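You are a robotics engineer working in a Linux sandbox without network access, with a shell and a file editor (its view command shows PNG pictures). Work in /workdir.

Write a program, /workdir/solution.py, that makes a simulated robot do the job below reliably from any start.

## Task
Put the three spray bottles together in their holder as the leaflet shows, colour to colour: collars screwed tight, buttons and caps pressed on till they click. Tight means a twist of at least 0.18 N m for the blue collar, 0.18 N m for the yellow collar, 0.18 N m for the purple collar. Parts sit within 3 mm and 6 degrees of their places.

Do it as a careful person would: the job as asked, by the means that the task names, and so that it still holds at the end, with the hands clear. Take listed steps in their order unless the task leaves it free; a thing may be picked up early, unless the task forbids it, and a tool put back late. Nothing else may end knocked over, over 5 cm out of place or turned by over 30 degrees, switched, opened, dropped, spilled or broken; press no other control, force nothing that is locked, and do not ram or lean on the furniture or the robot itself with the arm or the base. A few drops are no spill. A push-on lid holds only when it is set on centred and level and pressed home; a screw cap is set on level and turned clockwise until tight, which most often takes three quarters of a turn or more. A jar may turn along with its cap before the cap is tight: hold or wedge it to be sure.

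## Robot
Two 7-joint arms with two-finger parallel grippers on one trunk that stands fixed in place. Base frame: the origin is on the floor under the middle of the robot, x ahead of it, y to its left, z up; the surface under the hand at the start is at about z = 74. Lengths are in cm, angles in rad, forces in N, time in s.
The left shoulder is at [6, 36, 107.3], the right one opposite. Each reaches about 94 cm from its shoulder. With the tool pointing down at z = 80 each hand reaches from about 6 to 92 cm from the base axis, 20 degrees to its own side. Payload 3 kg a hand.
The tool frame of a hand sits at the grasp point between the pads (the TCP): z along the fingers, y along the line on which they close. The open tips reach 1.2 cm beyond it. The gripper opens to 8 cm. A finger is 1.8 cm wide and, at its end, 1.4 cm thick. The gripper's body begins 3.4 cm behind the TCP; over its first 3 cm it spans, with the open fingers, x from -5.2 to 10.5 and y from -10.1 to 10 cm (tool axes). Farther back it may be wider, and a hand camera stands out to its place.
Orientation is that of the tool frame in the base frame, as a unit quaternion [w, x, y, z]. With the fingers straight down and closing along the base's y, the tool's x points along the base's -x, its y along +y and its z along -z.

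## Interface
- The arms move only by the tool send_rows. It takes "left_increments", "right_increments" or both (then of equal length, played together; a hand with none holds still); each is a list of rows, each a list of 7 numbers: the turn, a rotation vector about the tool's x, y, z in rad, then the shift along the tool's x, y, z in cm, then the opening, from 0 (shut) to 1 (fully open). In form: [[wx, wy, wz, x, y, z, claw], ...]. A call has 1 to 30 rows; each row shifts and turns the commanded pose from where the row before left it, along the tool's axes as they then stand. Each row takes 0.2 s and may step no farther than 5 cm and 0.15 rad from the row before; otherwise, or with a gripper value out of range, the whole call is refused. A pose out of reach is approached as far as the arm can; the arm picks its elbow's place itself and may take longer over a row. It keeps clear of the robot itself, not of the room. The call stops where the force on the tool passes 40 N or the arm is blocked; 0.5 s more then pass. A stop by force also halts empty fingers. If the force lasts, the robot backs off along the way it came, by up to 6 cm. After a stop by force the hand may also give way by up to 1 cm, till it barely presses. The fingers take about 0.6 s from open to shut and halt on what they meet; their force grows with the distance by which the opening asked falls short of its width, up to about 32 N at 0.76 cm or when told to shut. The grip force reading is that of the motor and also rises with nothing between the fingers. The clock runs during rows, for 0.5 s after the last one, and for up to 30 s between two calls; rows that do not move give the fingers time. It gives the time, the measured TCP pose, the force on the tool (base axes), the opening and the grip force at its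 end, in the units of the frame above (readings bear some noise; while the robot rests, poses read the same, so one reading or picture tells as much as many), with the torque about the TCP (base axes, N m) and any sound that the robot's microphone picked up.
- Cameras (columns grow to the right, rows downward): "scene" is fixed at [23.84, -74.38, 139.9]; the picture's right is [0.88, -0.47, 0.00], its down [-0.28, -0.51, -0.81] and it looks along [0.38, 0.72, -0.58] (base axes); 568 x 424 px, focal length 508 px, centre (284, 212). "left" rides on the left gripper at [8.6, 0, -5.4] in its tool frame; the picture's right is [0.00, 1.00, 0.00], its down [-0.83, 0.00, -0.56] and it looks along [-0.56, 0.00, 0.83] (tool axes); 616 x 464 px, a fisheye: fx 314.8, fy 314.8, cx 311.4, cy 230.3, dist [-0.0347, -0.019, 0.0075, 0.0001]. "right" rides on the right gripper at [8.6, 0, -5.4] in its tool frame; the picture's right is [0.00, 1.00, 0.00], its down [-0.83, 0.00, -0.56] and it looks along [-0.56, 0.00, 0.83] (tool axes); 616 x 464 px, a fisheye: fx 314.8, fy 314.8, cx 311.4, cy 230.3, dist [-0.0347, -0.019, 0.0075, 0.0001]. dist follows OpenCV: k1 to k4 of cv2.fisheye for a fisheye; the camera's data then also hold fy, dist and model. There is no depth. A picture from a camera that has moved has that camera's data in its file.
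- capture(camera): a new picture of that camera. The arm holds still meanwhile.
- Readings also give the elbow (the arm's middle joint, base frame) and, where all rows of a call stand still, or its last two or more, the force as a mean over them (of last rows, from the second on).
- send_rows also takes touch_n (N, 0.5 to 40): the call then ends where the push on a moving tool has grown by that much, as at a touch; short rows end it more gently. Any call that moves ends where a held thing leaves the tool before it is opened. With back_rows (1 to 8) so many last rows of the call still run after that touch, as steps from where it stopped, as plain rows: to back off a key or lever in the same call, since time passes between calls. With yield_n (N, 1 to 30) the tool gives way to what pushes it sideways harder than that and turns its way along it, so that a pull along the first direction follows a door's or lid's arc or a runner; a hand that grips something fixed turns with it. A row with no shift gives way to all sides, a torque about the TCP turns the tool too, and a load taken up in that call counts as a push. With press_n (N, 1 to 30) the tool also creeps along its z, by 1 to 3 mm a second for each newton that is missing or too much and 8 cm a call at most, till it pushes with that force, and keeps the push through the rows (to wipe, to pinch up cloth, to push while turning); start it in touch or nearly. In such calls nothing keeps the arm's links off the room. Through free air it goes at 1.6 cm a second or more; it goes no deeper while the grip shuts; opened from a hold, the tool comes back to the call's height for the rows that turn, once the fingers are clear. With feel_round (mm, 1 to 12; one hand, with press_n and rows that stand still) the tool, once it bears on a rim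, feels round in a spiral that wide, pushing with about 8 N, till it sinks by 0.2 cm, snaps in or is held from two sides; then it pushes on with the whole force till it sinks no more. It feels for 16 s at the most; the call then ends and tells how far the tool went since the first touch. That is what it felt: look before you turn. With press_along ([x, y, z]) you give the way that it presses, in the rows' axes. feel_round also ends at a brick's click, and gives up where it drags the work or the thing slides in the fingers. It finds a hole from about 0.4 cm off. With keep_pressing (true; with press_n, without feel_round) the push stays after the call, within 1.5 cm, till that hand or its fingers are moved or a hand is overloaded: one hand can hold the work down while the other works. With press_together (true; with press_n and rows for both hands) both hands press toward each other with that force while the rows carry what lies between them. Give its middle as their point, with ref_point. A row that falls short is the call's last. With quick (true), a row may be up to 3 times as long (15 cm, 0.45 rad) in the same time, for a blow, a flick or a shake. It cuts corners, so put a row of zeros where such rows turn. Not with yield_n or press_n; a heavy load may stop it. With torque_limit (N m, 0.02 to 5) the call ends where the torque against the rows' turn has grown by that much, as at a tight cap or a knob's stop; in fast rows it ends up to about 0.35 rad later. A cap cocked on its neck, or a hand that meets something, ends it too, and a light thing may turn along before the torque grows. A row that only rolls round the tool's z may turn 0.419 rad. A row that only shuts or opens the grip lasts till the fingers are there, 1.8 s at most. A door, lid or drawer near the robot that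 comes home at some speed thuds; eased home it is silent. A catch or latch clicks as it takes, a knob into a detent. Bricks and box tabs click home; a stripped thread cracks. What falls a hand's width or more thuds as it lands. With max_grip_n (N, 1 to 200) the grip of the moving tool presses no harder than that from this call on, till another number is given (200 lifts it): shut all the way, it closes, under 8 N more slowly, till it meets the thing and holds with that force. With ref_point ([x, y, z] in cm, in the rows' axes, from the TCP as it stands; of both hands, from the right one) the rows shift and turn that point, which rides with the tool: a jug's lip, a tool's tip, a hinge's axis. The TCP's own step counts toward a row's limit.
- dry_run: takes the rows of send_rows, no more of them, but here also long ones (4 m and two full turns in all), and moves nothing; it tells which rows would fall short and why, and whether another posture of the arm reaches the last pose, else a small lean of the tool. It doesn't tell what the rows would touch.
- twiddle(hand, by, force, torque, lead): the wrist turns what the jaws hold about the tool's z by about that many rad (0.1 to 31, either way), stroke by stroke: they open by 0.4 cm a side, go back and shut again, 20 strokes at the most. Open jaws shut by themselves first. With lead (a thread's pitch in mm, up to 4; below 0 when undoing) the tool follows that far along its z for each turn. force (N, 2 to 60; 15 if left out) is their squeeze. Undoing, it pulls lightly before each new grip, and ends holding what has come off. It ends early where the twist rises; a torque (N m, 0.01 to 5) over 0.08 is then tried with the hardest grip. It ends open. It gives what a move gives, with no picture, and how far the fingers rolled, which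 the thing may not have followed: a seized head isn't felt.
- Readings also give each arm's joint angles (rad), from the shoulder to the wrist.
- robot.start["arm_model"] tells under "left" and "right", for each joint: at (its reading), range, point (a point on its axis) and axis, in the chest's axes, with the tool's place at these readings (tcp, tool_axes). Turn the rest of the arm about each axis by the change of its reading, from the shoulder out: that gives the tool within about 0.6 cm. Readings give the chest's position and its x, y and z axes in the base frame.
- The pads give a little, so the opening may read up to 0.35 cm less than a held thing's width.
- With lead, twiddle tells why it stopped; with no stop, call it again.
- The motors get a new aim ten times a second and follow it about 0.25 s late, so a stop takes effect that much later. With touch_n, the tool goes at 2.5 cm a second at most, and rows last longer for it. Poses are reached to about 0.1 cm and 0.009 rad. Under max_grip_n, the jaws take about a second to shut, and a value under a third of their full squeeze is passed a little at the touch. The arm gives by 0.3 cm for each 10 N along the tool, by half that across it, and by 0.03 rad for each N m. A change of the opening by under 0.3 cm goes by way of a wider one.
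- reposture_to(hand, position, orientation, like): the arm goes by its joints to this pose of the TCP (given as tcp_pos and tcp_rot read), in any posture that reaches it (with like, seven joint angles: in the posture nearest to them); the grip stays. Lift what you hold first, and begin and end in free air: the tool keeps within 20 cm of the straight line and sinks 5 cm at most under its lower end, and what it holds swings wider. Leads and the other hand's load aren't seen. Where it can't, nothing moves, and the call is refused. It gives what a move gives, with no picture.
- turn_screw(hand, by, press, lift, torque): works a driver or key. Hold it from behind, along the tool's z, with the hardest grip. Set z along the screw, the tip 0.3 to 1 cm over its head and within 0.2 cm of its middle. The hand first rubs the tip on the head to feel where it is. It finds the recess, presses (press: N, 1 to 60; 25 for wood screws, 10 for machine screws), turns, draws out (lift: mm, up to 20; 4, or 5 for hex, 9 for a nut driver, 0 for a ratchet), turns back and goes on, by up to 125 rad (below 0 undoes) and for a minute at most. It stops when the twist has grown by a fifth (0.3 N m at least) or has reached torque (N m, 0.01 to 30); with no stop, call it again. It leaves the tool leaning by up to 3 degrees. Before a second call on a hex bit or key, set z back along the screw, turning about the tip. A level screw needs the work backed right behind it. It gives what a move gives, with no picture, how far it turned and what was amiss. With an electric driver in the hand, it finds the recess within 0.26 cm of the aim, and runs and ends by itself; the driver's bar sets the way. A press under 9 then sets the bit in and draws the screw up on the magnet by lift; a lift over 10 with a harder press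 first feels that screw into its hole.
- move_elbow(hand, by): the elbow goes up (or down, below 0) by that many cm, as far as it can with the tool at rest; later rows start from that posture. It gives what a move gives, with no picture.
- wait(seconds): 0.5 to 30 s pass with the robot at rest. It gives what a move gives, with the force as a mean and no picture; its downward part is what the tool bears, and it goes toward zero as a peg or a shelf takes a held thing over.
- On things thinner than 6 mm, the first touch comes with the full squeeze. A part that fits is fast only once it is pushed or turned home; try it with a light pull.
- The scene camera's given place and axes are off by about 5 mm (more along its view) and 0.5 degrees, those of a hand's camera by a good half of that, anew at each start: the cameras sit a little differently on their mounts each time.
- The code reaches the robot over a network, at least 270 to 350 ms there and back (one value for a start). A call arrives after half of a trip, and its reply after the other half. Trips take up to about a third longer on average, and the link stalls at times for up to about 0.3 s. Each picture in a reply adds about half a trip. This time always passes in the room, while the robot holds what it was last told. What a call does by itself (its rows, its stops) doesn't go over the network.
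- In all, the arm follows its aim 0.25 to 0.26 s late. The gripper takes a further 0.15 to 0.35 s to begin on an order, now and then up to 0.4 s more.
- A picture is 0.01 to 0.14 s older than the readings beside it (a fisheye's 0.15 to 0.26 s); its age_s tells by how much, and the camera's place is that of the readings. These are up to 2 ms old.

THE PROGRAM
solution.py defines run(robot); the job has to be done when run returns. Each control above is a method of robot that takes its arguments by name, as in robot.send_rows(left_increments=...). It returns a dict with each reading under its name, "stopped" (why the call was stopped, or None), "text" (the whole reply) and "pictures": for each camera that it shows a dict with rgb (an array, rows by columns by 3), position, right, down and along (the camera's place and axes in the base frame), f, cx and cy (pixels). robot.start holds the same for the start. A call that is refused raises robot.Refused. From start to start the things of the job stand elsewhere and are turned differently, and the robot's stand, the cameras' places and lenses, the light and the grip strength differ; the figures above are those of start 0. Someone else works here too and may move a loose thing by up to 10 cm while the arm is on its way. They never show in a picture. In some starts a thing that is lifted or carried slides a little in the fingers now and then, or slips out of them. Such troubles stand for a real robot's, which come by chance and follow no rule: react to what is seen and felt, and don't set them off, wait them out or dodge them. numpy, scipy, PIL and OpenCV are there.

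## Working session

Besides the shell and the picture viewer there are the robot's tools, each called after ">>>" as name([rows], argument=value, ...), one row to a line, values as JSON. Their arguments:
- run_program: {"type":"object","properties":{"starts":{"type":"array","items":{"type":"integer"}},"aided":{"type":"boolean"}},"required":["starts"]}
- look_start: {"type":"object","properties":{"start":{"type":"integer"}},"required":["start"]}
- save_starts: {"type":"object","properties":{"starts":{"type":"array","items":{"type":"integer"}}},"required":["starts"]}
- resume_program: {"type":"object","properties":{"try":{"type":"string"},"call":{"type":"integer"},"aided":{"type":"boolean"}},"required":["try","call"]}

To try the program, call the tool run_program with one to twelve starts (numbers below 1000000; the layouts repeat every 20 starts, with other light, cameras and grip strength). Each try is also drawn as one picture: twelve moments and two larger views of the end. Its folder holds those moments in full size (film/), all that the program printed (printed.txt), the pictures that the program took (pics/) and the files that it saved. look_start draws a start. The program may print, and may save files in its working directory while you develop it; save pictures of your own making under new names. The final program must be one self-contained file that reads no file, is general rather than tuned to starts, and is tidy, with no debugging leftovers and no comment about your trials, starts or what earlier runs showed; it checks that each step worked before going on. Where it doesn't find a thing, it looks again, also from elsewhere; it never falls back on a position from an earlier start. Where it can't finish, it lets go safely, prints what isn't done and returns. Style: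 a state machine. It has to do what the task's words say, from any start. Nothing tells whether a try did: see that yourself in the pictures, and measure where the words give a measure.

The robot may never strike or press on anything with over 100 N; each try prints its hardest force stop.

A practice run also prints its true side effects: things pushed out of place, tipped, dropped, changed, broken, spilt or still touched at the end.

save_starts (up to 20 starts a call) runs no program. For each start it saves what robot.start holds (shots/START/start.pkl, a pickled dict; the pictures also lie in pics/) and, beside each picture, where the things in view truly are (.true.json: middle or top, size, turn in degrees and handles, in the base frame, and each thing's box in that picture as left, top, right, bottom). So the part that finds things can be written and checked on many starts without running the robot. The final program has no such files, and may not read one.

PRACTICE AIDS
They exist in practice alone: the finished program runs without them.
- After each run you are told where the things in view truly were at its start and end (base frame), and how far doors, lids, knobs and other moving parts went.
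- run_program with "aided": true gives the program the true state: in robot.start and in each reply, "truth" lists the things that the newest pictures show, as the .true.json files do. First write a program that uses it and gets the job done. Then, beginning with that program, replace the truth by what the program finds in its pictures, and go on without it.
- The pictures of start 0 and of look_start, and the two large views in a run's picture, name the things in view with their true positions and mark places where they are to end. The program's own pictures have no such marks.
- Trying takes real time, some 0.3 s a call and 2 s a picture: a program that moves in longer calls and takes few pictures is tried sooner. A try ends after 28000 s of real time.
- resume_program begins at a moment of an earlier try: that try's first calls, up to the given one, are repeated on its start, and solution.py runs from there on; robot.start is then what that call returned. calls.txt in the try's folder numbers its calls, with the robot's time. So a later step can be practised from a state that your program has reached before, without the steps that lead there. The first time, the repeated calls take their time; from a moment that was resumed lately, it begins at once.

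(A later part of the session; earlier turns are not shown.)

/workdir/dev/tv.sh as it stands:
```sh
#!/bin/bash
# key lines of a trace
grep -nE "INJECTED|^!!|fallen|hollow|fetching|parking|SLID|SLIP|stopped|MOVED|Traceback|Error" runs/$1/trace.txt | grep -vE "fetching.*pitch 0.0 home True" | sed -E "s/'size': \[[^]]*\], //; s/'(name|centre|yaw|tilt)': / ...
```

```bash
cd /workdir; cat dev/src/b_vision.py
```

```text
# ---------------------------------------------------------------- pictures

class Camera:
    """A hand's camera: its stated seat on the tool, and what calibration adds to that."""

    def __init__(self, picture, tool_pos, tool_rot):
        self.seat_rot = tool_rot.T @ self.axes(picture)
        self.seat_pos = tool_rot.T @ (np.array(picture["position"]) - tool_pos)
        self.correction = np.zeros(6)
        self.table_tint = np.zeros(3)

    @staticmethod
    def axes(picture):
        left, _, right = np.linalg.svd([picture[key] for key in ("right", "down", "along")])
        return (left @ right).T

    def learn_table(self, views):
        """The commonest tint on the table's plane is the table's; colours are judged against it."""
        points = lattice(np.arange(30.0, 70), np.arange(-40.0, 40), [TABLE]).reshape(-1, 3)
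        tints = np.vstack([view.pick(view.tint, points[view.sees(points)]) for view in views])
        counts, *bins = np.histogram2d(*tints[:, :2].T, bins=200, range=[(-1, 1)] * 2)
        peak = np.unravel_index(ndimage.gaussian_filter(counts, 2).argmax(), counts.shape)
        near = np.hypot(*(tints[:, :2] - [bins[0][peak[0]], bins[1][peak[1]]]).T) < 0.05
        self.table_tint = np.median(tints[near], axis=0)


class View:
    """One picture of a hand's camera."""
    LABELS = ("other", "table", "white", "wood") + COLOURS

    def __init__(self, picture, camera, opening):
        self.camera, self.rgb = camera, np.asarray(picture["rgb"])
        self.focal, self.lens = picture["f"], picture["dist"]
        self.middle = np.array([picture["cx"], picture["cy"]])
        self.stated_eye, self.stated_axes = np.array(picture["position"]), Camera.axes(picture)
        self.tool_rot = self.stated_axes @ camera.seat_rot.T
        self.tool_pos = self.stated_eye - self.tool_rot @ camera.seat_pos
        self.hand = [replace(box, half=box.half + 0.1).placed(self.tool_pos, self.tool_rot)
                     for box in finger_boxes(opening) + PALM]

    @property
    def eye(self):
        return self.stated_eye + self.stated_axes @ self.camera.correction[:3]

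    @property
    def axes(self):
        return self.stated_axes @ turned(self.camera.correction[3:])

    def project(self, points):
        local = (points - self.eye) @ self.axes
        off_axis = np.hypot(local[..., 0], local[..., 1]) + 1e-12
        angle = np.arctan2(off_axis, local[..., 2])
        bent = angle * np.polyval([*self.lens[::-1], 1.0], np.minimum(angle * angle, 2.0))
        return self.middle + (self.focal * bent / off_axis)[..., None] * local[..., :2]

    def pixel_size(self, point):
        return np.linalg.norm(self.eye - point) / self.focal

    def sees(self, points, blockers=()):
        spots = self.project(points)
        seen = ((spots > 6) & (spots < np.array(self.rgb.shape[1::-1]) - 7)).all(-1)
        seen &= np.linalg.norm(spots - self.middle, axis=-1) < 0.96 * self.focal
        eye = self.eye
        for blocker in [*self.hand, *blockers]:
            seen[seen] = ~blocker.covers(eye, points[seen])
        return seen

    def pick(self, image, points):
        column, row = np.moveaxis(np.rint(self.project(points)).astype(int), -1, 0)
        return image[row.clip(0, image.shape[0] - 1), column.clip(0, image.shape[1] - 1)]

    @cached_property
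    def smooth(self):
        return cv2.GaussianBlur(self.rgb.astype(np.float32), (0, 0), 0.6)

    @cached_property
    def tint(self):
        """Logarithms of red over green, blue over green, and green."""
        red, green, blue = np.moveaxis(np.log(cv2.GaussianBlur(self.smooth, (0, 0), 0.6) + 4), -1, 0)
        return np.dstack([red - green, blue - green, green])

    @cached_property
    def labels(self):
        red, blue, light = np.moveaxis(self.tint - self.camera.table_tint, -1, 0)
        strength = np.hypot(red - 0.09, blue - 0.09)
        hue = np.degrees(np.arctan2(blue - 0.09, red - 0.09))
        tests = [np.hypot(red, 0.6 * blue) < 0.045,
                 (strength < 0.13) & (red > 0.03) & (light > -0.8),
                 (strength > 0.16) & (hue > -67) & (hue < -35),
                 (strength > 0.12) & (hue > 100),
                 (strength > 0.22) & (hue > -100) & (hue <= -67),
                 (strength > 0.12) & (hue > 45) & (hue <= 100)]
        return np.select(tests, range(1, len(self.LABELS))).astype(np.uint8)

    def shows(self, points, label):
        return self.pick(self.labels, points) == self.LABELS.index(label)

    def patches(self, colour):
        return ndimage.binary_fill_holes(self.labels == self.LABELS.index(colour))

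    @cached_property
    def faintest(self):
        """The least contrast that counts as an edge; it is lower in the shade."""
        return np.minimum(3.0, 1.0 + 0.022 * cv2.GaussianBlur(self.smooth.mean(2), (0, 0), 2.0))

    @cached_property
    def grain(self):
        """The way that edges run at each pixel, as a doubled angle that saturates with contrast."""
        image = cv2.GaussianBlur(self.smooth, (0, 0), 0.8)
        across, down = (cv2.Sobel(image, -1, dx, 1 - dx, scale=0.125) for dx in (1, 0))
        xx, yy, xy = (across * across).sum(2), (down * down).sum(2), (across * down).sum(2)
        doubled = np.dstack([xx - yy, 2 * xy]) / (xx + yy + self.faintest ** 2)[..., None]
        return cv2.GaussianBlur(doubled, (0, 0), 0.8)

    def normals(self, edges):
        along = unit(self.project(edges[:, :3] + 0.01 * edges[:, 3:]) - self.project(edges[:, :3]))
        return np.column_stack([-along[:, 1], along[:, 0]])

    def agreement(self, edges, shifts):
        """How well the picture's edges run along the given ones, for each shift of these."""
        x, y = self.normals(edges).T
        grain = self.pick(self.grain, edges[None, :, :3] + shifts[:, None])
        return (grain[..., 0] * (x * x - y * y) + grain[..., 1] * 2 * x * y).sum(1)

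    def misses(self, edges, reach):
        """How many pixels beside each given edge point the picture has an edge (nan: none)."""
        normals, steps = self.normals(edges), np.arange(-reach - 1, reach + 1.1, 0.5)
        paths = self.project(edges[:, :3])[:, None] + steps[None, :, None] * normals[:, None]
        along = (normals[:, ::-1] * [1, -1])[:, None]
        profile = sum(cv2.remap(self.smooth, (paths + k * along).astype(np.float32), None,
                                cv2.INTER_CUBIC, borderMode=cv2.BORDER_REPLICATE) for k in (-1, 0, 1))
        slope = np.linalg.norm(profile[:, 2:] - profile[:, :-2], axis=2) / 3
        before, here, after, steps = slope[:, :-2], slope[:, 1:-1], slope[:, 2:], steps[2:-2]
        peaks = here * (here >= np.maximum(before, after)) * np.exp(-0.5 * (steps / reach) ** 2)
        best = np.arange(len(edges)), peaks.argmax(1)
        bend = np.minimum(before[best] - 2 * here[best] + after[best], -1e-6)
        clear = peaks[best] > self.pick(self.faintest, edges[:, :3])
        return np.where(clear, steps[best[1]] + (before[best] - after[best]) / bend / 4, np.nan)

    def slopes(self, edges):
        """Pixels that each edge point moves across its edge for a shift of 1 cm along each axis."""
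        points, normals = edges[:, :3], self.normals(edges)
        moved = self.project(points[None] + 0.01 * np.eye(3)[:, None]) - self.project(points)
        return 100 * (moved * normals).sum(-1).T

    def edges_of(self, things, blockers=()):
        """The edges of things that this picture should show."""
        edges = [thing.outline(self.eye) for thing in things]
        return np.vstack([own[self.sees(own[:, :3], [*blockers, *(t for t in things if t is not thing)])]
                          for thing, own in zip(things, edges)])


# ---------------------------------------------------------------- fitting models to pictures

def robust_step(slopes, misses, drift, leeway):
    """The least-squares step that discounts stray edges and keeps drift within its leeway."""
    found = np.isfinite(misses)
    slopes, misses = slopes[found], misses[found]
    stiffness, step = 1 / np.maximum(leeway, 1e-5) ** 2, np.zeros(len(drift))
    for width in (3.0, 1.5, 0.8, 0.5, 0.5):
        weighted = slopes.T / (1 + ((misses - slopes @ step) / width) ** 2)
        step = np.linalg.solve(weighted @ slopes + np.diag(stiffness), weighted @ misses - stiffness * drift)
    return step


def moved(things, motion):
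    """Things shifted, and turned about the first one's origin, as one body."""
    pivot, rot = things[0].pos, turned(motion[3:])
    return [replace(t, pos=pivot + motion[:3] + rot @ (t.pos - pivot), rot=rot @ t.rot) for t in things]


def fit(views, things, leeway, blockers=(), axes=np.eye(3), drift=None):
    """Moves things as one body onto the pictures' edges.

    leeway holds the expected error along and about the given axes. Returns the moved things and
    the share of their edge points that the pictures bear out.
    """
    drift = np.zeros(6) if drift is None else drift
    for reach in (3.5, 2.5, 2.0, 2.0):
        slopes, misses = [], []
        for view in views:
            edges = view.edges_of(things, blockers)
            if len(edges):
                slope = view.slopes(edges)
                slopes.append(np.hstack([slope @ axes, np.cross(edges[:, :3] - things[0].pos, slope) @ axes]))
                misses.append(view.misses(edges, reach))
        if sum(map(len, misses)) < 12:
            return things, 0.0
        slopes, misses = np.vstack(slopes), np.concatenate(misses)
        step = robust_step(slopes, misses, drift, np.array(leeway))
        things, drift = moved(things, np.r_[axes @ step[:3], axes @ step[3:]]), drift + step
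    return things, float(np.mean(np.abs(misses - slopes @ step) < 1.0))


def best_shift(views, things, shifts, blockers=()):
    """The shift at which things agree best with the pictures' edges, and that agreement."""
    total, count = np.zeros(len(shifts)), 0
    for view in views:
        edges = view.edges_of(things, blockers)
        if len(edges):
            total, count = total + view.agreement(edges, shifts), count + len(edges)
    return shifts[total.argmax()], total.max() / max(count, 12)


def locate(views, guesses, reach, blockers=(), spin=0.0):
    """Searches round each guess (a list of things) on its level, and fits the best one there."""
    step = 2.0 * min(view.pixel_size(guesses[0][0].pos) for view in views)
    shifts = lattice(spread(reach, step), spread(reach, step), [0.0]).reshape(-1, 3)
    trials = [(*best_shift(views, guess, shifts, blockers), guess) for guess in guesses]
    shift, _, guess = max(trials, key=lambda trial: trial[1])
    return fit(views, moved(guess, np.r_[shift, 0, 0, 0]), (0.3, 0.3, 0, 0, 0, spin), blockers)


def locate_held(view, part, blockers):
    """Fits a part that sits between the fingers as it is thought to. Returns it with its support."""
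    (still,), support = fit([view], [part], (0.04, 0.03, 0.02, 0.004, 0.004, 0.01), blockers, view.tool_rot)
    return still, support


def pixels_apart(view, part, other):
    ends = [view.project(np.array([p.at(p.shape.bottom), p.at(p.shape.top)])) for p in (part, other)]
    return np.linalg.norm(ends[0] - ends[1], axis=1).max()


def locate_slipped(view, part, blockers):
    """The pose of a held part if it seems to have slid down or swung between the fingers, else None."""
    axes, (_, support) = view.tool_rot, locate_held(view, part, blockers)
    shift, _ = best_shift([view], [part], np.outer(np.arange(-0.4, 2.0, 0.03), -UP), blockers)
    leeway = (0.02, 0.02, 0.1, 0.004, 0.004, 0.01)
    (slid,), better = fit([view], [replace(part, pos=part.pos + shift)], leeway, blockers)
    if abs(slid.pos[2] - part.pos[2]) > 0.15 and better > max(support + 0.03, 0.6):
        return slid
    if support > 0.6:
        return None
    shifts = lattice(spread(0.9, 0.06), [0.0], 0.6 + spread(1.2, 0.06)).reshape(-1, 3) @ axes.T
    trials = []
    for angle in spread(0.6, 0.06):
        rot = turned(angle * axes[:, 1])
        swung = replace(part, pos=view.tool_pos + rot @ (part.pos - view.tool_pos), rot=rot @ part.rot)
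        shift, agreement = best_shift([view], [swung], shifts, blockers)
        trials.append((agreement, replace(swung, pos=swung.pos + shift)))
    fits = [fit([view], [guess], (0.2, 0.03, 0.2, 0.004, 0.06, 0.01), blockers, axes)
            for _, guess in sorted(trials, key=lambda trial: -trial[0])[:4]]
    (swung,), better = max(fits, key=lambda found: found[1])
    return swung if better > max(support + 0.2, 0.6) and pixels_apart(view, part, swung) > 5 else None


def calibrate(camera, views, holder):
    """Finds the camera's true seat and the holder's place from pictures of the holder.

    Returns the holder and the share of its edge points that the pictures bear out.
    """
    leeway, drift = np.array([0.4, 0.4, 0.6, 0.01, 0.01, 0.01, 2.0, 2.0, 0.1]), np.zeros(9)
    drift[:6] = camera.correction
    sightings = []
    for view in views:
        rough, _ = locate([view], [moved([holder], np.r_[0, 0, 0, turn * UP]) for turn in spread(0.04, 0.02)],
                          1.2, spin=0.1)
        (exact,), support = fit([view], rough, (0.5, 0.5, 0.8, 0.01, 0.01, 0.03))
        if support > 0.5 and len(view.edges_of([exact])) > 70:
            sightings.append((view, exact))
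    if len(sightings) < 2:
        return holder, 0.0
    for round_ in range(6):
        slopes, misses = [], []
        for view, exact in sightings:
            seen = view.sees(exact.outline(view.eye)[:, :3])
            edges = holder.outline(view.eye)[seen]
            if round_ == 0:
                offsets = view.project(exact.outline(view.eye)[seen, :3]) - view.project(edges[:, :3])
                misses.append((offsets * view.normals(edges)).sum(1))
            else:
                misses.append(view.misses(edges, 2.0))
            slope, points = view.slopes(edges), edges[:, :3]
            slopes.append(np.hstack([-slope @ view.axes, -np.cross(points - view.eye, slope) @ view.axes,
                                     slope[:, :2], np.cross(points - holder.pos, slope)[:, 2:]]))
        slopes, misses = np.vstack(slopes), np.concatenate(misses)
        step = robust_step(slopes, misses, drift, leeway)
        drift += step
        camera.correction = drift[:6].copy()
        holder, = moved([holder], np.r_[step[6:8], 0, 0, 0, step[8]])
    return holder, float(np.mean(np.abs(misses - slopes @ step) < 1.0))


# ---------------------------------------------------------------- finding things by colour

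FOUND = 0.6
CELL = 0.5
WORKSPACE = lattice(np.arange(15, 105, CELL), np.arange(-70, 70, CELL), [0.0])[:, :, 0]


def cells_under(points):
    cells = np.rint((points[..., :2] - WORKSPACE[0, 0, :2]) / CELL).astype(int)
    return tuple(cells.clip(0, np.array(WORKSPACE.shape[:2]) - 1).T)


def share(views, points, label, blockers=()):
    """For each point, the share of the pictures that see it in which it has the label's colour."""
    shown = np.array([view.shows(points, label) for view in views])
< truncated lines 302-323 >
...*places[scores.argmax()], angle, scores.max())
    return best


def find_holder(views):
    top = WORKSPACE + (TABLE + Holder.HEIGHT) * UP
    strip = np.mean(Holder.STRIP[:2])
    maps = [(share(views, top, colour), [(0, y + along) for along in spread(2.6, 0.65)])
            for colour, y in Holder.SPACING.items()]
    wood = [(x - strip, y) for x in (-1.5, 0, 1.5, 3) for y in (-12, -5.5, -4.2, -3, 3, 4.2, 5.5, 12)]
    maps.append((share(views, top, "wood"), wood))
    x, y, angle, score = best_pattern(maps, maps[1][0] > 0.3, spread(math.pi, 0.035))
    pos = np.array([x, y, TABLE + Holder.HEIGHT]) - spun(angle) @ [strip, 0, 0]
    return Holder(pos, spun(angle)) if score > 0.4 else None


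def find_stand(views, count):
    """Finds the stand by its wooden top and the white pumps in it, of which there are at least count."""
    top = WORKSPACE + (TABLE + Stand.HEIGHT) * UP
    wood = share(views, top, "wood")
    board = [(x, y) for x in (-2.1, 2.1) for y in spread(8.2, 2.05)]
    board += [(x, y) for x in (-1, 0, 1) for y in (-8.2, -2.75, 2.75, 8.2)]
    pumps = [(x, slot + y) for slot in Stand.SLOTS for x, y in itertools.product((-0.5, 0, 0.5), repeat=2)]
    maps = [(wood ** 2, board), (share(views, top + 0.3 * UP, "white"), pumps)]
    anchors = ndimage.uniform_filter(wood, 9) > 0.4
    x, y, angle, score = best_pattern(maps, anchors, spread(math.pi / 2, 0.035))
    return Stand(np.array([x, y, TABLE + Stand.HEIGHT]), spun(angle)) if score > 0.3 * math.sqrt(count) else None


def stand_is_gone(views, stand):
    """Tells whether the pictures show the place of the stand's top, and little wood there."""
    board = lattice([-2.1, 2.1], spread(8.2, 2.05), [0.0]).reshape(-1, 3) @ stand.rot.T + stand.pos
    seen = np.any([view.sees(board) for view in views], axis=0)
    return seen.mean() > 0.5 and share(views, board[seen], "wood").mean() < 0.55


def bare_table(views):
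    """The cells of the workspace where some picture shows the table itself."""
    cells = WORKSPACE + TABLE * UP
    return ndimage.binary_opening(share(views, cells, "table") > 0.15, np.ones((2, 2)))


def find_leaflet(views, bare):
    along = spread(Leaflet.HALF - 1, 2.0)
    front = [(x, y) for x in (-0.6, -1.5) for y in along]
    beside = [(x, y * (Leaflet.HALF + gap)) for x in (1, 3, 5) for y in (-1, 1) for gap in (0.6, 1.5)]
    sheet = [(x, y) for x in (0.6, 1.5, 5) for y in along]
    paper = share(views, WORKSPACE + TABLE * UP, "white")
    free = bare.astype(float)
    maps = [(free, front), (free, beside), (1 - free, sheet), (np.sqrt(paper), sheet)]
    anchors = ndimage.binary_dilation(bare) & (ndimage.maximum_filter(paper, 5) > 0.5)
    anchors &= ndimage.binary_dilation(~bare)
    x, y, angle, score = best_pattern(maps, anchors, spread(0.7, 0.025))
    return Leaflet(np.array([x, y, TABLE]), spun(angle)) if score > 0.6 else None


def colour_spots(views, kind, colour, cells, blockers):
    """Free places on the table where a part may stand, judged by colour alone, likeliest first."""
    shape = SHAPES[kind]
    core = cells + (TABLE + (0.85 if kind in ("bottle", "button") else 0.5) * shape.top) * UP
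    blur = 0.35 * min(shape.radius, 1.5) / CELL
    inner = ndimage.gaussian_filter(share(views, core, colour, blockers), blur)
    score = inner - 0.8 * ndimage.gaussian_filter(inner, 1.5 * shape.radius / CELL)
    peaks = (score == ndimage.maximum_filter(score, 3)) & (score > 0.08)
    spots = (cells + TABLE * UP)[peaks][np.argsort(-score[peaks])]
    for box in boxes_of(blockers):
        spots = spots[box.gap(spots + 0.3 * UP) > 0.3]
    around = share(views, spots[:, None] + circle(shape.radius + 1.0, 0)[:, :3], "table")
    return spots[(around > 0).mean(1) > 0.35]


def colour_match(views, part, blockers):
    """The share of the part's inside that shows in its colour."""
    radius, bottom, top = part.shape.tiers[{"bottle": 1, "pump": 3}.get(part.kind, 0)]
    heights = (0.0, 0.5) if part.kind == "bottle" else (0.4, 0.9)
    inside = np.vstack([circle(0.6 * radius, bottom + k * (top - bottom))[:, :3] for k in heights])
    points = inside @ part.rot.T + part.pos
    seen = [view.sees(points, blockers) for view in views]
    hits = sum((mask & view.shows(points, part.colour)).sum() for view, mask in zip(views, seen))
    return hits / np.sum(seen) if np.sum(seen) > 0.6 * len(points) else 0.0


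def nearest_views(views, part, blockers):
    views = [view for view in views if view.sees(part.at(0.7 * part.shape.top)[None], blockers)[0]]
    return sorted(views, key=lambda view: np.linalg.norm(view.eye - part.pos))[:5]


def spins_of(part, angles):
    """The part turned about the vertical through its middle."""
    return [[part.posed(spun(angle) @ part.rot)] for angle in angles]


def credit(views, part, blockers):
    """How far a fit can be trusted, by the part's colour and by how large it shows."""
    pixels = sum(2 * part.shape.radius / view.pixel_size(part.pos) for view in views)
    return min(1.0, colour_match(views, part, blockers) / 0.6) * min(1.0, pixels / 20)


def sight_part(views, guess, reach, blockers):
    """Looks for a part near a guess. Returns it with a score between 0 and 1."""
    views = nearest_views(views, guess, blockers)
    if not views:
        return guess, 0.0
    angles = spread(math.pi / 4, math.pi / 20)[1:] if guess.kind == "bottle" else (0.0,)
    (part,), support = locate(views, spins_of(guess, angles), reach, blockers, 0.1 * (len(angles) > 1))
    return part, support * credit(views, part, blockers)


def resight(view, part, blockers):
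    """A known part as a close picture shows it; None if it has gone, and unchanged if it is hidden."""
    if len(view.edges_of([part], blockers)) < 0.4 * len(part.outline(view.eye)):
        return part
    angles = spread(0.2, 0.1) if part.kind == "bottle" or part.lying else (0.0,)
    (seen,), support = locate([view], spins_of(part, angles), 1.0, blockers, 0.1 * (len(angles) > 1))
    return seen if support + 0.25 * colour_match([view], seen, blockers) > 0.68 else None


def sight_seated(views, seat, stack, blockers):
    """Looks for a part on its seat or right above it. Returns it with a score between 0 and 1."""
    views = nearest_views(views, seat, blockers)
    if not views:
        return seat, 0.0
    guesses = [[replace(seat, pos=seat.pos + rise * UP)] for rise in np.arange(0, seat.shape.snug + 0.3, 0.1)]
    found, _ = locate(views, guesses, 0.15, blockers + stack)
    (part,), support = fit(views, found, (0.1, 0.1, 0.1, 0.02, 0.02, 0), blockers + stack)
    return part, support * credit(views, part, blockers)


def find_parts(views, kind, colour, blockers, cells=WORKSPACE):
    """The upright parts of a kind and colour on the table, each with its score, best first."""
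    spots = colour_spots(views, kind, colour, cells, blockers)[:10 if colour == "white" else 4]
    found = [sight_part(views, Part(kind, colour, pos), 1.5 if kind == "bottle" else 1.0, blockers)
             for pos in spots]
    found.sort(key=lambda item: -item[1])
    return [(part, score) for i, (part, score) in enumerate(found)
            if all(np.linalg.norm(part.pos - other.pos) > part.shape.radius for other, _ in found[:i])]


# ---------------------------------------------------------------- finding a part that has fallen

def colour_clouds(views, model, centre, reach, things):
    """Places round a point that show a part's colour from all sides, likeliest first."""
    heights = np.arange(TABLE + 0.7, TABLE + (15 if model.kind == "pump" else 8.5), CELL)
    points = lattice(centre[0] + spread(reach, CELL), centre[1] + spread(reach, CELL), heights)
    shown = np.array([view.pick(view.patches(model.colour), points) for view in views])
    some = shown.sum(0) > 1
    spots, votes, doubts = points[some], 0, 0
    alike = [thing for thing in things
             if isinstance(thing, Leaflet) or isinstance(thing, Part) and thing.colour == model.colour]
    for view, hit in zip(views, shown[:, some]):
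        seen = view.sees(spots, things)
        behind = view.eye + (spots - view.eye) * (view.eye[2] - TABLE) / (view.eye[2] - spots[:, 2:])
        votes, doubts = votes + (seen & hit & view.sees(behind, alike)), doubts + (seen & ~hit)
    cloud = np.zeros(some.shape)
    cloud[some] = np.clip(votes - 1 - 2 * doubts, 0, 2) / 2
    size = model.shape.width / 2 / CELL
    score = ndimage.gaussian_filter(cloud, 0.5 * size) - ndimage.gaussian_filter(cloud, 1.5 * size)
    peaks = (score == ndimage.maximum_filter(score, 3 + 2 * int(size))) & (score > 0.04)
    spots = points[peaks]
    spots = spots[np.argsort(-score[peaks] / (15 + np.linalg.norm(spots - centre, axis=1)))]
    for box in boxes_of(things):
        spots = spots[box.gap(spots) > 0.2]
    return spots


def shrink_into(views, maps, part, blockers, freedom):
    """Moves a part till it shows inside the patches of its colour; also tells how far it still sticks out.

    maps hold each pixel's distance from those patches; freedom marks the shifts and turns allowed.
    """
    spacing = max(0.7, 0.6 * part.shape.radius)
    skin = np.vstack([box.skin(spacing) for box in Part(*part.name, np.zeros(3)).boxes()])
    scale = np.diag([1.0] * 3 + [1 / part.shape.top] * 3)[:, np.flatnonzero(freedom)]
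    for _ in range(2):
        arms = skin @ part.rot.T + part.pos - part.middle
        seen = [view.sees(part.middle + arms, blockers) for view in views]

        def excess(amounts):
            motion = scale @ amounts
            points = part.middle + motion[:3] + arms @ turned(motion[3:]).T
            beside = [ndimage.map_coordinates(image, view.project(points[mask]).T[::-1], order=1, mode="nearest")
                      * view.pixel_size(part.middle) for view, image, mask in zip(views, maps, seen)]
            return np.concatenate([*beside, 3 * (TABLE - 0.1 - points[:, 2]).clip(0), 0.03 * amounts])

        start = np.full(scale.shape[1], 0.1)
        result = optimize.least_squares(excess, start, loss="soft_l1", f_scale=0.1, ftol=0.01)
        motion = scale @ result.x
        part = replace(part, pos=part.pos + motion[:3]).posed(turned(motion[3:]) @ part.rot)
    return part, np.abs(result.fun).mean()


def resting_poses(model, spot, things):
    """A part upright, upside down and lying in several ways, on whatever is under a spot."""
    tops = [box.centre[2] + box.extent[2] for box in boxes_of(things)
            if box.gap(np.r_[spot[:2], box.centre[2]]) < 0.3]
    levels = {TABLE, max([TABLE] + [top for top in tops if top < spot[2]])}
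    rots = [spun(angle) @ turned([0, model.shape.lying_tilt, 0]) for angle in np.arange(8) * math.pi / 4]
    if model.kind != "pump":
        angles = (0.0, math.pi / 4) if model.kind == "bottle" else (0.0,)
        rots += [spun(angle) * [1, up, up] for angle in angles for up in (1, -1)]
    parts = [replace(model, pos=model.pos + spot - model.middle).posed(rot) for rot in rots]
    return [replace(part, pos=part.pos + (level - part.lowest) * UP) for part in parts for level in levels]


def likeliest(trials, count):
    """Of parts with their errors, the best ones that differ in axis or height."""
    parts = [part for part, _ in sorted(trials, key=lambda trial: trial[1])]
    return [part for i, part in enumerate(parts)
            if all(part.rot[:, 2] @ other.rot[:, 2] < 0.98 or abs(part.pos[2] - other.pos[2]) > 0.3
                   for other in parts[:i])][:count]


def plausibility(views, part, blockers):
    """Lowers the score of a fit that shows little, lies inside another thing or lacks the colour."""
    shown = sum(len(view.edges_of([part], blockers)) / (1 + len(part.outline(view.eye))) for view in views)
    least_gap = 0.35 * min(part.shape.width, part.shape.top)
    apart = all(box.gap(part.middle) > least_gap for box in boxes_of(blockers) + [TABLE_TOP])
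    return apart * min(1.0, shown / 1.5) * credit(views, part, blockers)


def pin_down(views, maps, model, spot, blockers):
    """The pose of a part at a spot, with its score: at rest on something level, or else propped up."""
    trials = [shrink_into(views, maps, part, blockers, (1, 1, 0, 0, 0, 1))
              for part in resting_poses(model, spot, blockers)]
    lying = likeliest([trial for trial in trials if trial[0].lying], 4)
    fits = []
    for part in lying + likeliest([trial for trial in trials if not trial[0].lying], 4):
        step = 0.2 / (part.shape.top - part.shape.bottom)
        angles = spread(0.3, step) if part.lying or part.kind == "bottle" else (0.0,)
        fits.append(locate(views, spins_of(part, angles), 0.6, blockers, 0.1 * (len(angles) > 1)))
    starts = [replace(part, pos=part.pos + spot - part.middle) for part in lying]
    for part in likeliest([shrink_into(views, maps, start, blockers, [1] * 6) for start in starts], 2):
        found, support = fit(views, [part], (0.3, 0.3, 0.3, 0.15, 0.15, 0.15), blockers)
        fits.append((found, support - 0.1))
    scored = [(part, support * plausibility(views, part, blockers)) for (part,), support in fits]
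    return max(scored, key=lambda item: item[1])


def hollowness(view, part, height, blockers):
    """How patchily an end face of a part is lit, and how squarely the picture shows it."""
    radius, outward = part.shape.radius, part.rot[:, 2] * (1 if height else -1)
    rings = np.vstack([circle(k * radius, height)[:, :3] for k in (0.1, 0.3, 0.5, 0.7)])
    face = rings @ part.rot.T + part.pos
    squareness = unit(view.eye - part.at(height)) @ outward
    if squareness < 0.35 or not view.sees(face, blockers).all():
        return 0.0, 0.0
    light, plane = np.log(view.pick(view.smooth.mean(2), face) + 4), rings * [1, 1, 0] + UP
    return np.std(light - plane @ np.linalg.lstsq(plane, light, rcond=None)[0]), squareness


def right_way_round(views, part, blockers):
    """A cap or a button has much the same outline both ways round; its open end is the one with shade in it."""
    if part.kind not in ("cap", "button"):
        return part
    ends = [(sign, *hollowness(view, part, height, blockers))
            for view in views for sign, height in ((1, 0.0), (-1, part.shape.top))]
    agrees = sum(sign * weight * (hollow - 0.07) for sign, hollow, weight in ends) >= 0
    return part if agrees else part.posed(part.rot * [1, -1, -1])


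def find_fallen(views, model, centre, reach, things):
    """Parts like the model in any pose round a point, each with its score, best first."""
    maps, found = [ndimage.distance_transform_edt(~view.patches(model.colour)) for view in views], []
    for spot in colour_clouds(views, model, centre, reach, things)[:7 if reach > 10 else 3] if views else ():
        blockers = [thing for thing in things
                    if not isinstance(thing, Part) or np.linalg.norm(thing.pos - spot) < 20]
        part, score = pin_down(views, maps, model, spot, blockers)
        found.append((right_way_round(views, part, blockers), score))
    return sorted(found, key=lambda item: -item[1])
```

```bash
cd /workdir; dev/tv.sh 028_start143 230 | head -60; cat dev/lg.py
```

```text
83: r54 t=122.9 n=2 p=[43.83 -3.55 81.01] y=1.57 pt=0.00 w=4.13 f=[ 0.5 -0.6 0.9] mz=0.02 press_n=7 feel_round=3 the right tool went since the first touch: [-0.04, 0.03, -1.98] stopped in row 2 (right hand): it sank and bears agai
91: fetching yellow bottle [ 58.95 -20.28 74. ] cost 0.56 right yaw 0.68 pitch 0.1 home True at [ 58.95 -20.28 80.28]
149: r88 t=190.3 n=2 p=[ 43.64 -20.63 81.11] y=1.57 pt=-0.01 w=4.14 f=[0.4 0.7 0.3] mz=0.03 press_n=7 feel_round=3 the right tool went since the first touch: [-0.21, -0.05, 0.06] stopped in row 2 (right hand): it sank and bears ag
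175: look #30 call 102 TRUE [43.9, -3.5, 83.6] foot 78.2 yaw -48.0 tilt 0 DIN [-0.15 -0.09 0.2 ] SLIP
248: fetching blue collar [ 35.78 -13.29 74. ] cost 0.89 left yaw -0.00 pitch -0.1 home True at [ 35.78 -13.29 75.58]
286: twiddle 161 t=387.3 p=[43.76 -3.42 84.45] y=-3.83 w=5.25 fingers rolled: 12.252 strokes: 6 stopped: the twist at the wrist rose to the torque asked for
336: twiddle 193 t=491.6 p=[ 43.81 -11.95 84.32] y=-3.81 w=5.32 fingers rolled: 12.252 strokes: 6 stopped: the twist at the wrist rose to the torque asked for
415: twiddle 242 t=639.9 p=[ 43.83 -20.56 84.33] y=1.07 w=5.25 fingers rolled: 12.933 strokes: 7 stopped: the twist at the wrist rose to the torque asked for
430: fetching button [ 39.63 -43.26 74. ] cost 0.30 right yaw -0.17 pitch 0.1 home True at [ 39.63 -43.26 75.48]
462: fetching button [ 25.02 -52.65 74. ] cost 4.85 right yaw -1.54 pitch 0.65 home True at [ 25.02 -52.65 75.7 ]
474: r279 t=717.4 n=30 p=[ 34.9 -30.87 85.9 ] y=-0.41 pt=0.65 w=0.0 f=[-0.1 0.1 0. ] mz=0.0 stopped in row 28 (right hand): the held thing left the tool
475:!! carry: the button has left the fingers
482: MOVED {'spray button', [45.1, -38.6, 74.7], 172.0, 93
489: fallen button 3 24.0 [ 44.98 -38.64 74.89] ax [-0.05 -1. 0.09] 0.80 | [ 21.11 -54.95 74.6 ] ax [ 0.98 0.1 -0.19] 0.52 | [ 43.58 -26.83 75.73] ax [ 0. -0. 1.] 0.52 |
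499: fallen button 4 6.0 [ 45.02 -38.64 74.75] ax [ 0.04 1. -0. ] 0.78 |
500: hollow bottom 0.29/0.65 top 0.04/0.44
502: fetching button [ 53.94 -48.95 74. ] cost 5.06 right yaw 1.80 pitch -0.5 home True at [ 53.94 -48.95 75.68]
535: fetching button [ 44.99 -39.36 74.75] cost inf 
536:!! there is no room to grasp the button
547: fallen button 3 24.0 [ 68.49 -11.84 75.15] ax [ 0.07 -1. 0.01] 0.52 | [67.83 -1.11 75.27] ax [ 0.17 -0.97 -0.17] 0.50 | [68.38 -9.05 75.15] ax [-0.18 -0.96 0.23] 0.49 |
558: fallen button 4 6.0 [ 69.2 -13.64 74.75] ax [ 0.94 -0.34 0. ] 0.00 | [ 69.31 -15.32 74.75] ax [ 0.98 -0.21 0. ] 0.00 | [68.59 -6.45 74.75] ax [-0.07 1. -0. ] 0.00 |
559: hollow bottom 0.10/0.54 bottom 0.06/0.56
571: fallen button 4 6.0 [70.9 1.3 80.5] ax [-0.4 0.89 0.19] 0.31 | [68.62 -3.47 74.75] ax [-0.99 0.16 -0. ] 0.00 | [68.22 1.67 75.25] ax [ 0.28 -0.96 -0. ] 0.00 |
572: hollow top 0.06/0.76
585: fallen button 4 6.0 [ 69.13 -13.44 74.75] ax [0.94 0.33 0. ] 0.00 | [68.66 -4.46 74.75] ax [-0.98 0.22 -0. ] 0.00 | [68.87 -8.07 74.75] ax [-0.99 0.15 -0. ] 0.00 |
586: hollow bottom 0.11/0.63
595: fallen button 3 24.0 [ 70.41 -39.24 74.86] ax [ 0.11 -0.99 -0.07] 0.45 | [ 69.9 -32.73 75.35] ax [-0.98 -0.07 -0.18] 0.42 | [ 70.15 -37.27 75.32] ax [-0.98 -0.05 -0.21] 0.40 |
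606: fallen button 4 6.0 [ 70.39 -37.86 74.75] ax [-0.05 1. -0. ] 0.37 | [ 70.23 -35.69 74.75] ax [1. 0.07 0. ] 0.36 | [ 70.08 -33.49 74.72] ax [-0. -0. 1.] 0.35 |
607: hollow bottom 0.06/0.68 top 0.04/0.42
619: fallen button 4 6.0 [ 70.78 -35.81 75.42] ax [-0.84 0.54 0.04] 0.12 | [ 70.1 -32.94 74.75] ax [ 0.03 -1. -0. ] 0.00 | [ 69.94 -28.38 74.75] ax [0.96 0.28 0. ] 0.00 |
620: hollow top 0.04/0.51 top 0.01/0.45
632: fallen button 4 6.0 [ 70.44 -38.42 74.72] ax [-0. -0. 1.] 0.41 | [ 70.1 -33.5 74.75] ax [1. 0.04 0. ] 0.36 | [ 70.39 -37.89 74.72] ax [-0. -0. 1.] 0.28 |
633: hollow top 0.02/0.98 top 0.04/0.74 top 0.01/0.71 top 0.03/0.86
641: fallen button 3 24.0 [ 69.64 -23.03 75.01] ax [-0.89 0.37 -0.27] 0.48 | [ 69.42 -27.6 74.75] ax [ 0.49 -0.87 0. ] 0.47 | [68.17 -4.51 75.38] ax [-0.94 -0.05 -0.33] 0.34 |
653: fallen button 4 6.0 [ 69.73 -25.34 74.99] ax [-1. -0.02 0.06] 0.25 | [ 69.5 -20.82 74.75] ax [0.9 0.44 0. ] 0.00 | [ 69.95 -27.96 74.75] ax [0.98 0.21 0. ] 0.00 |
654: hollow top 0.07/0.51
664: fallen button 3 6.0 [ 69.9 -26.46 74.75] ax [-0.97 0.26 -0. ] 0.00 | [ 70.43 -29.7 74.75] ax [ 0.07 -1. 0. ] 0.00 | [ 70.36 -32.88 74.75] ax [-0.86 -0.51 -0. ] 0.00 |
665: hollow top 0.07/0.41
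674: fallen button 3 24.0 [ 45.95 -58.86 74.75] ax [-0.7 -0.71 -0. ] 0.41 | [ 21.3 -49.9 74.75] ax [ 0.02 -1. -0. ] 0.34 | [ 21.21 -50.61 74.75] ax [ 1. -0.05 -0. ] 0.30 |
683: fallen button 3 24.0 [21.21 13.97 74.75] ax [-0.98 -0.18 0. ] 0.45 | [21.19 11.42 74.73] ax [ 0. -0. -1.] 0.44 | [21.32 7.87 74.75] ax [-0.09 1. 0. ] 0.43 |
692: fallen button 4 6.0
703: fallen button 3 24.0 [37.4 50.76 76.97] ax [0. 0.99 0.17] 0.58 | [42.37 50.68 77.42] ax [-0.04 0.99 0.15] 0.55 | [33.05 50.9 77.71] ax [-0.05 0.95 -0.31] 0.54 |
711: fallen button 3 6.0 [37.76 51.83 74.75] ax [-0.02 1. 0. ] 0.62 | [43.05 52.13 74.75] ax [-1. -0. -0.] 0.55 | [32.61 51.83 74.75] ax [0.02 1. 0. ] 0.54 |
712: hollow bottom 0.15/0.45
714: fetching button [37.77 51.11 74.75] cost 4.59 left yaw -1.55 pitch -0.5 home False at [37.75 52.67 75.68]
721:!! approach: the button is not where it was seen
736: fallen button 3 24.0 [43.57 51.77 74.75] ax [ 0.06 -1. -0. ] 0.70 | [33.1 50.72 74.73] ax [ 0. 0. -1.] 0.67 | [38.36 53.74 74.75] ax [ 0.04 1. -0. ] 0.60 |
743: fallen button 3 6.0 [37.6 50.78 74.75] ax [0.04 1. 0. ] 0.68 | [42.91 50.77 74.75] ax [-0.03 -1. -0. ] 0.64 | [42.9 50.79 74.75] ax [0.06 1. 0. ] 0.62 |
744: hollow
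746: fetching button [37.57 50.06 74.75] cost 4.59 left yaw -1.61 pitch -0.5 home False at [37.63 51.62 75.68]
753: fetching button [38.02 49.61 74.75] cost 4.59 left yaw -1.58 pitch -0.5 home False at [38.03 51.17 75.68]
760: fetching button [38.01 49.58 74.75] cost 4.62 left yaw -1.44 pitch -0.5 home False at [37.81 51.13 75.68]
766:!! approach: the button is not where it was seen
781: fallen button 3 24.0 [42.62 50.72 77.07] ax [ 0.01 -1. 0.03] 0.63 | [38.28 51.85 74.75] ax [-0.05 1. 0. ] 0.56 | [38.33 53.83 74.75] ax [0.04 1. 0. ] 0.54 |
791: fallen button 4 6.0 [38.11 55. 74.75] ax [1. 0.02 0. ] 0.57 | [37.81 50.97 77.46] ax [-0.13 -0.97 0.2 ] 0.52 | [42.54 50.86 77.29] ax [ 0.13 0.99 -0.12] 0.48 |
792: hollow top 0.04/0.46
802: fallen button 3 24.0 [ 70.22 -39.3 75.53] ax [-0.98 -0.03 -0.21] 0.51 | [ 68.92 -15.66 75.6 ] ax [-0.99 -0.14 -0.09] 0.43 | [ 70.02 -35.76 75.53] ax [-0.98 -0.08 -0.2 ] 0.41 |
813: fallen button 4 6.0 [ 70.43 -38.27 74.75] ax [-0.05 1. 0. ] 0.42 | [ 71.05 -34.75 76.91] ax [-0.83 -0.56 -0.01] 0.05 | [ 70.27 -33.29 74.75] ax [ 0.91 -0.41 0. ] 0.00 |
814: hollow bottom 0.24/0.65 top 0.01/0.42
826: fallen button 4 6.0 [ 69.09 -15.05 75.23] ax [0. 0. 1.] 0.32 | [ 70.19 -18.86 74.75] ax [-0.5 -0.86 0. ] 0.00 | [ 69. -10.7 74.75] ax [-0.98 0.19 -0. ] 0.00 |
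import sys,pickle,glob; sys.path.insert(0,'/workdir/dev')
import sol
from sol import *
from PIL import Image
np.set_printoptions(precision=2,suppress=True,linewidth=200)
def unplain(x):
    if isinstance(x,tuple) and len(x)==2 and x[0] in('Part','Holder','Stand','Leaflet'): return getattr(sol,x[0])(**x[1])
    if isinstance(x,dict): return {k:unplain(v) for k,v in x.items()}
    if isinstance(x,list): return [unplain(v) for v in x]
    return x
class Log:
    def __init__(s,run):
        s.L=pickle.load(open(sorted(glob.glob(f"/workdir/runs/{run}/log.pkl")+glob.glob(f"/workdir/runs/{run}_*/log.pkl"))[0],'rb')); s.cams={}
        for l in s.L:
            c=s.cams.setdefault(l['cam'],Camera.__new__(Camera)); c.seat_pos,c.seat_rot=l['seat']; c.correction=l['corr']; c.table_tint=l['tint']
    def __len__(s): return len(s.L)
    def __getitem__(s,i):
        l=s.L[i]; p=dict(l['pic']); p['rgb']=cv2.imdecode(p['rgb'],1); v=View(p,s.cams[l['cam']],l['w'])
        v.job=unplain(l['job']); v.scene=Scene(); v.scene.__dict__.update({k:x for k,x in v.job['scene'].items() if x is not None}); v.truth=l['truth']; v.tag=l['tag']; v.n=i; v.l=l
        return v
def crop(v,things,size=None,out=400,blockers=(),gain=1.3,centre=None):
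    uv=v.project(v.edges_of(things,blockers)[:,:3]) if things else np.zeros((0,2))
    if centre is not None: c=v.project(np.array(centre,float))
    elif len(uv): c=(uv.min(0)+uv.max(0))/2
    else: c=v.middle
    size=size or (np.ptp(uv,axis=0).max()/2+15 if len(uv) else 300); s=out/(2*size)
    M=np.array([[s,0,-(c[0]-size)*s],[0,s,-(c[1]-size)*s]])
    im=cv2.warpAffine(np.clip(v.rgb*float(gain),0,255).astype(np.uint8),M,(out,out),flags=cv2.INTER_CUBIC)
    for p in uv: cv2.circle(im,tuple((M@np.r_[p,1]*16).astype(int).tolist()),18,(255,0,0),-1,cv2.LINE_AA,4)
    im=im[::-1,::-1].copy(); cv2.putText(im,f'{getattr(v,"n","")} {getattr(v,"tag","")}',(3,12),0,.45,(255,255,0)); return im
def sheet(ims,cols=4,path='/tmp/a.png'):
    ims=list(ims); ims+=[ims[0]*0]*(-len(ims)%cols)
    Image.fromarray(np.vstack([np.hstack(ims[i:i+cols]) for i in range(0,len(ims),cols)])).save(path)
```

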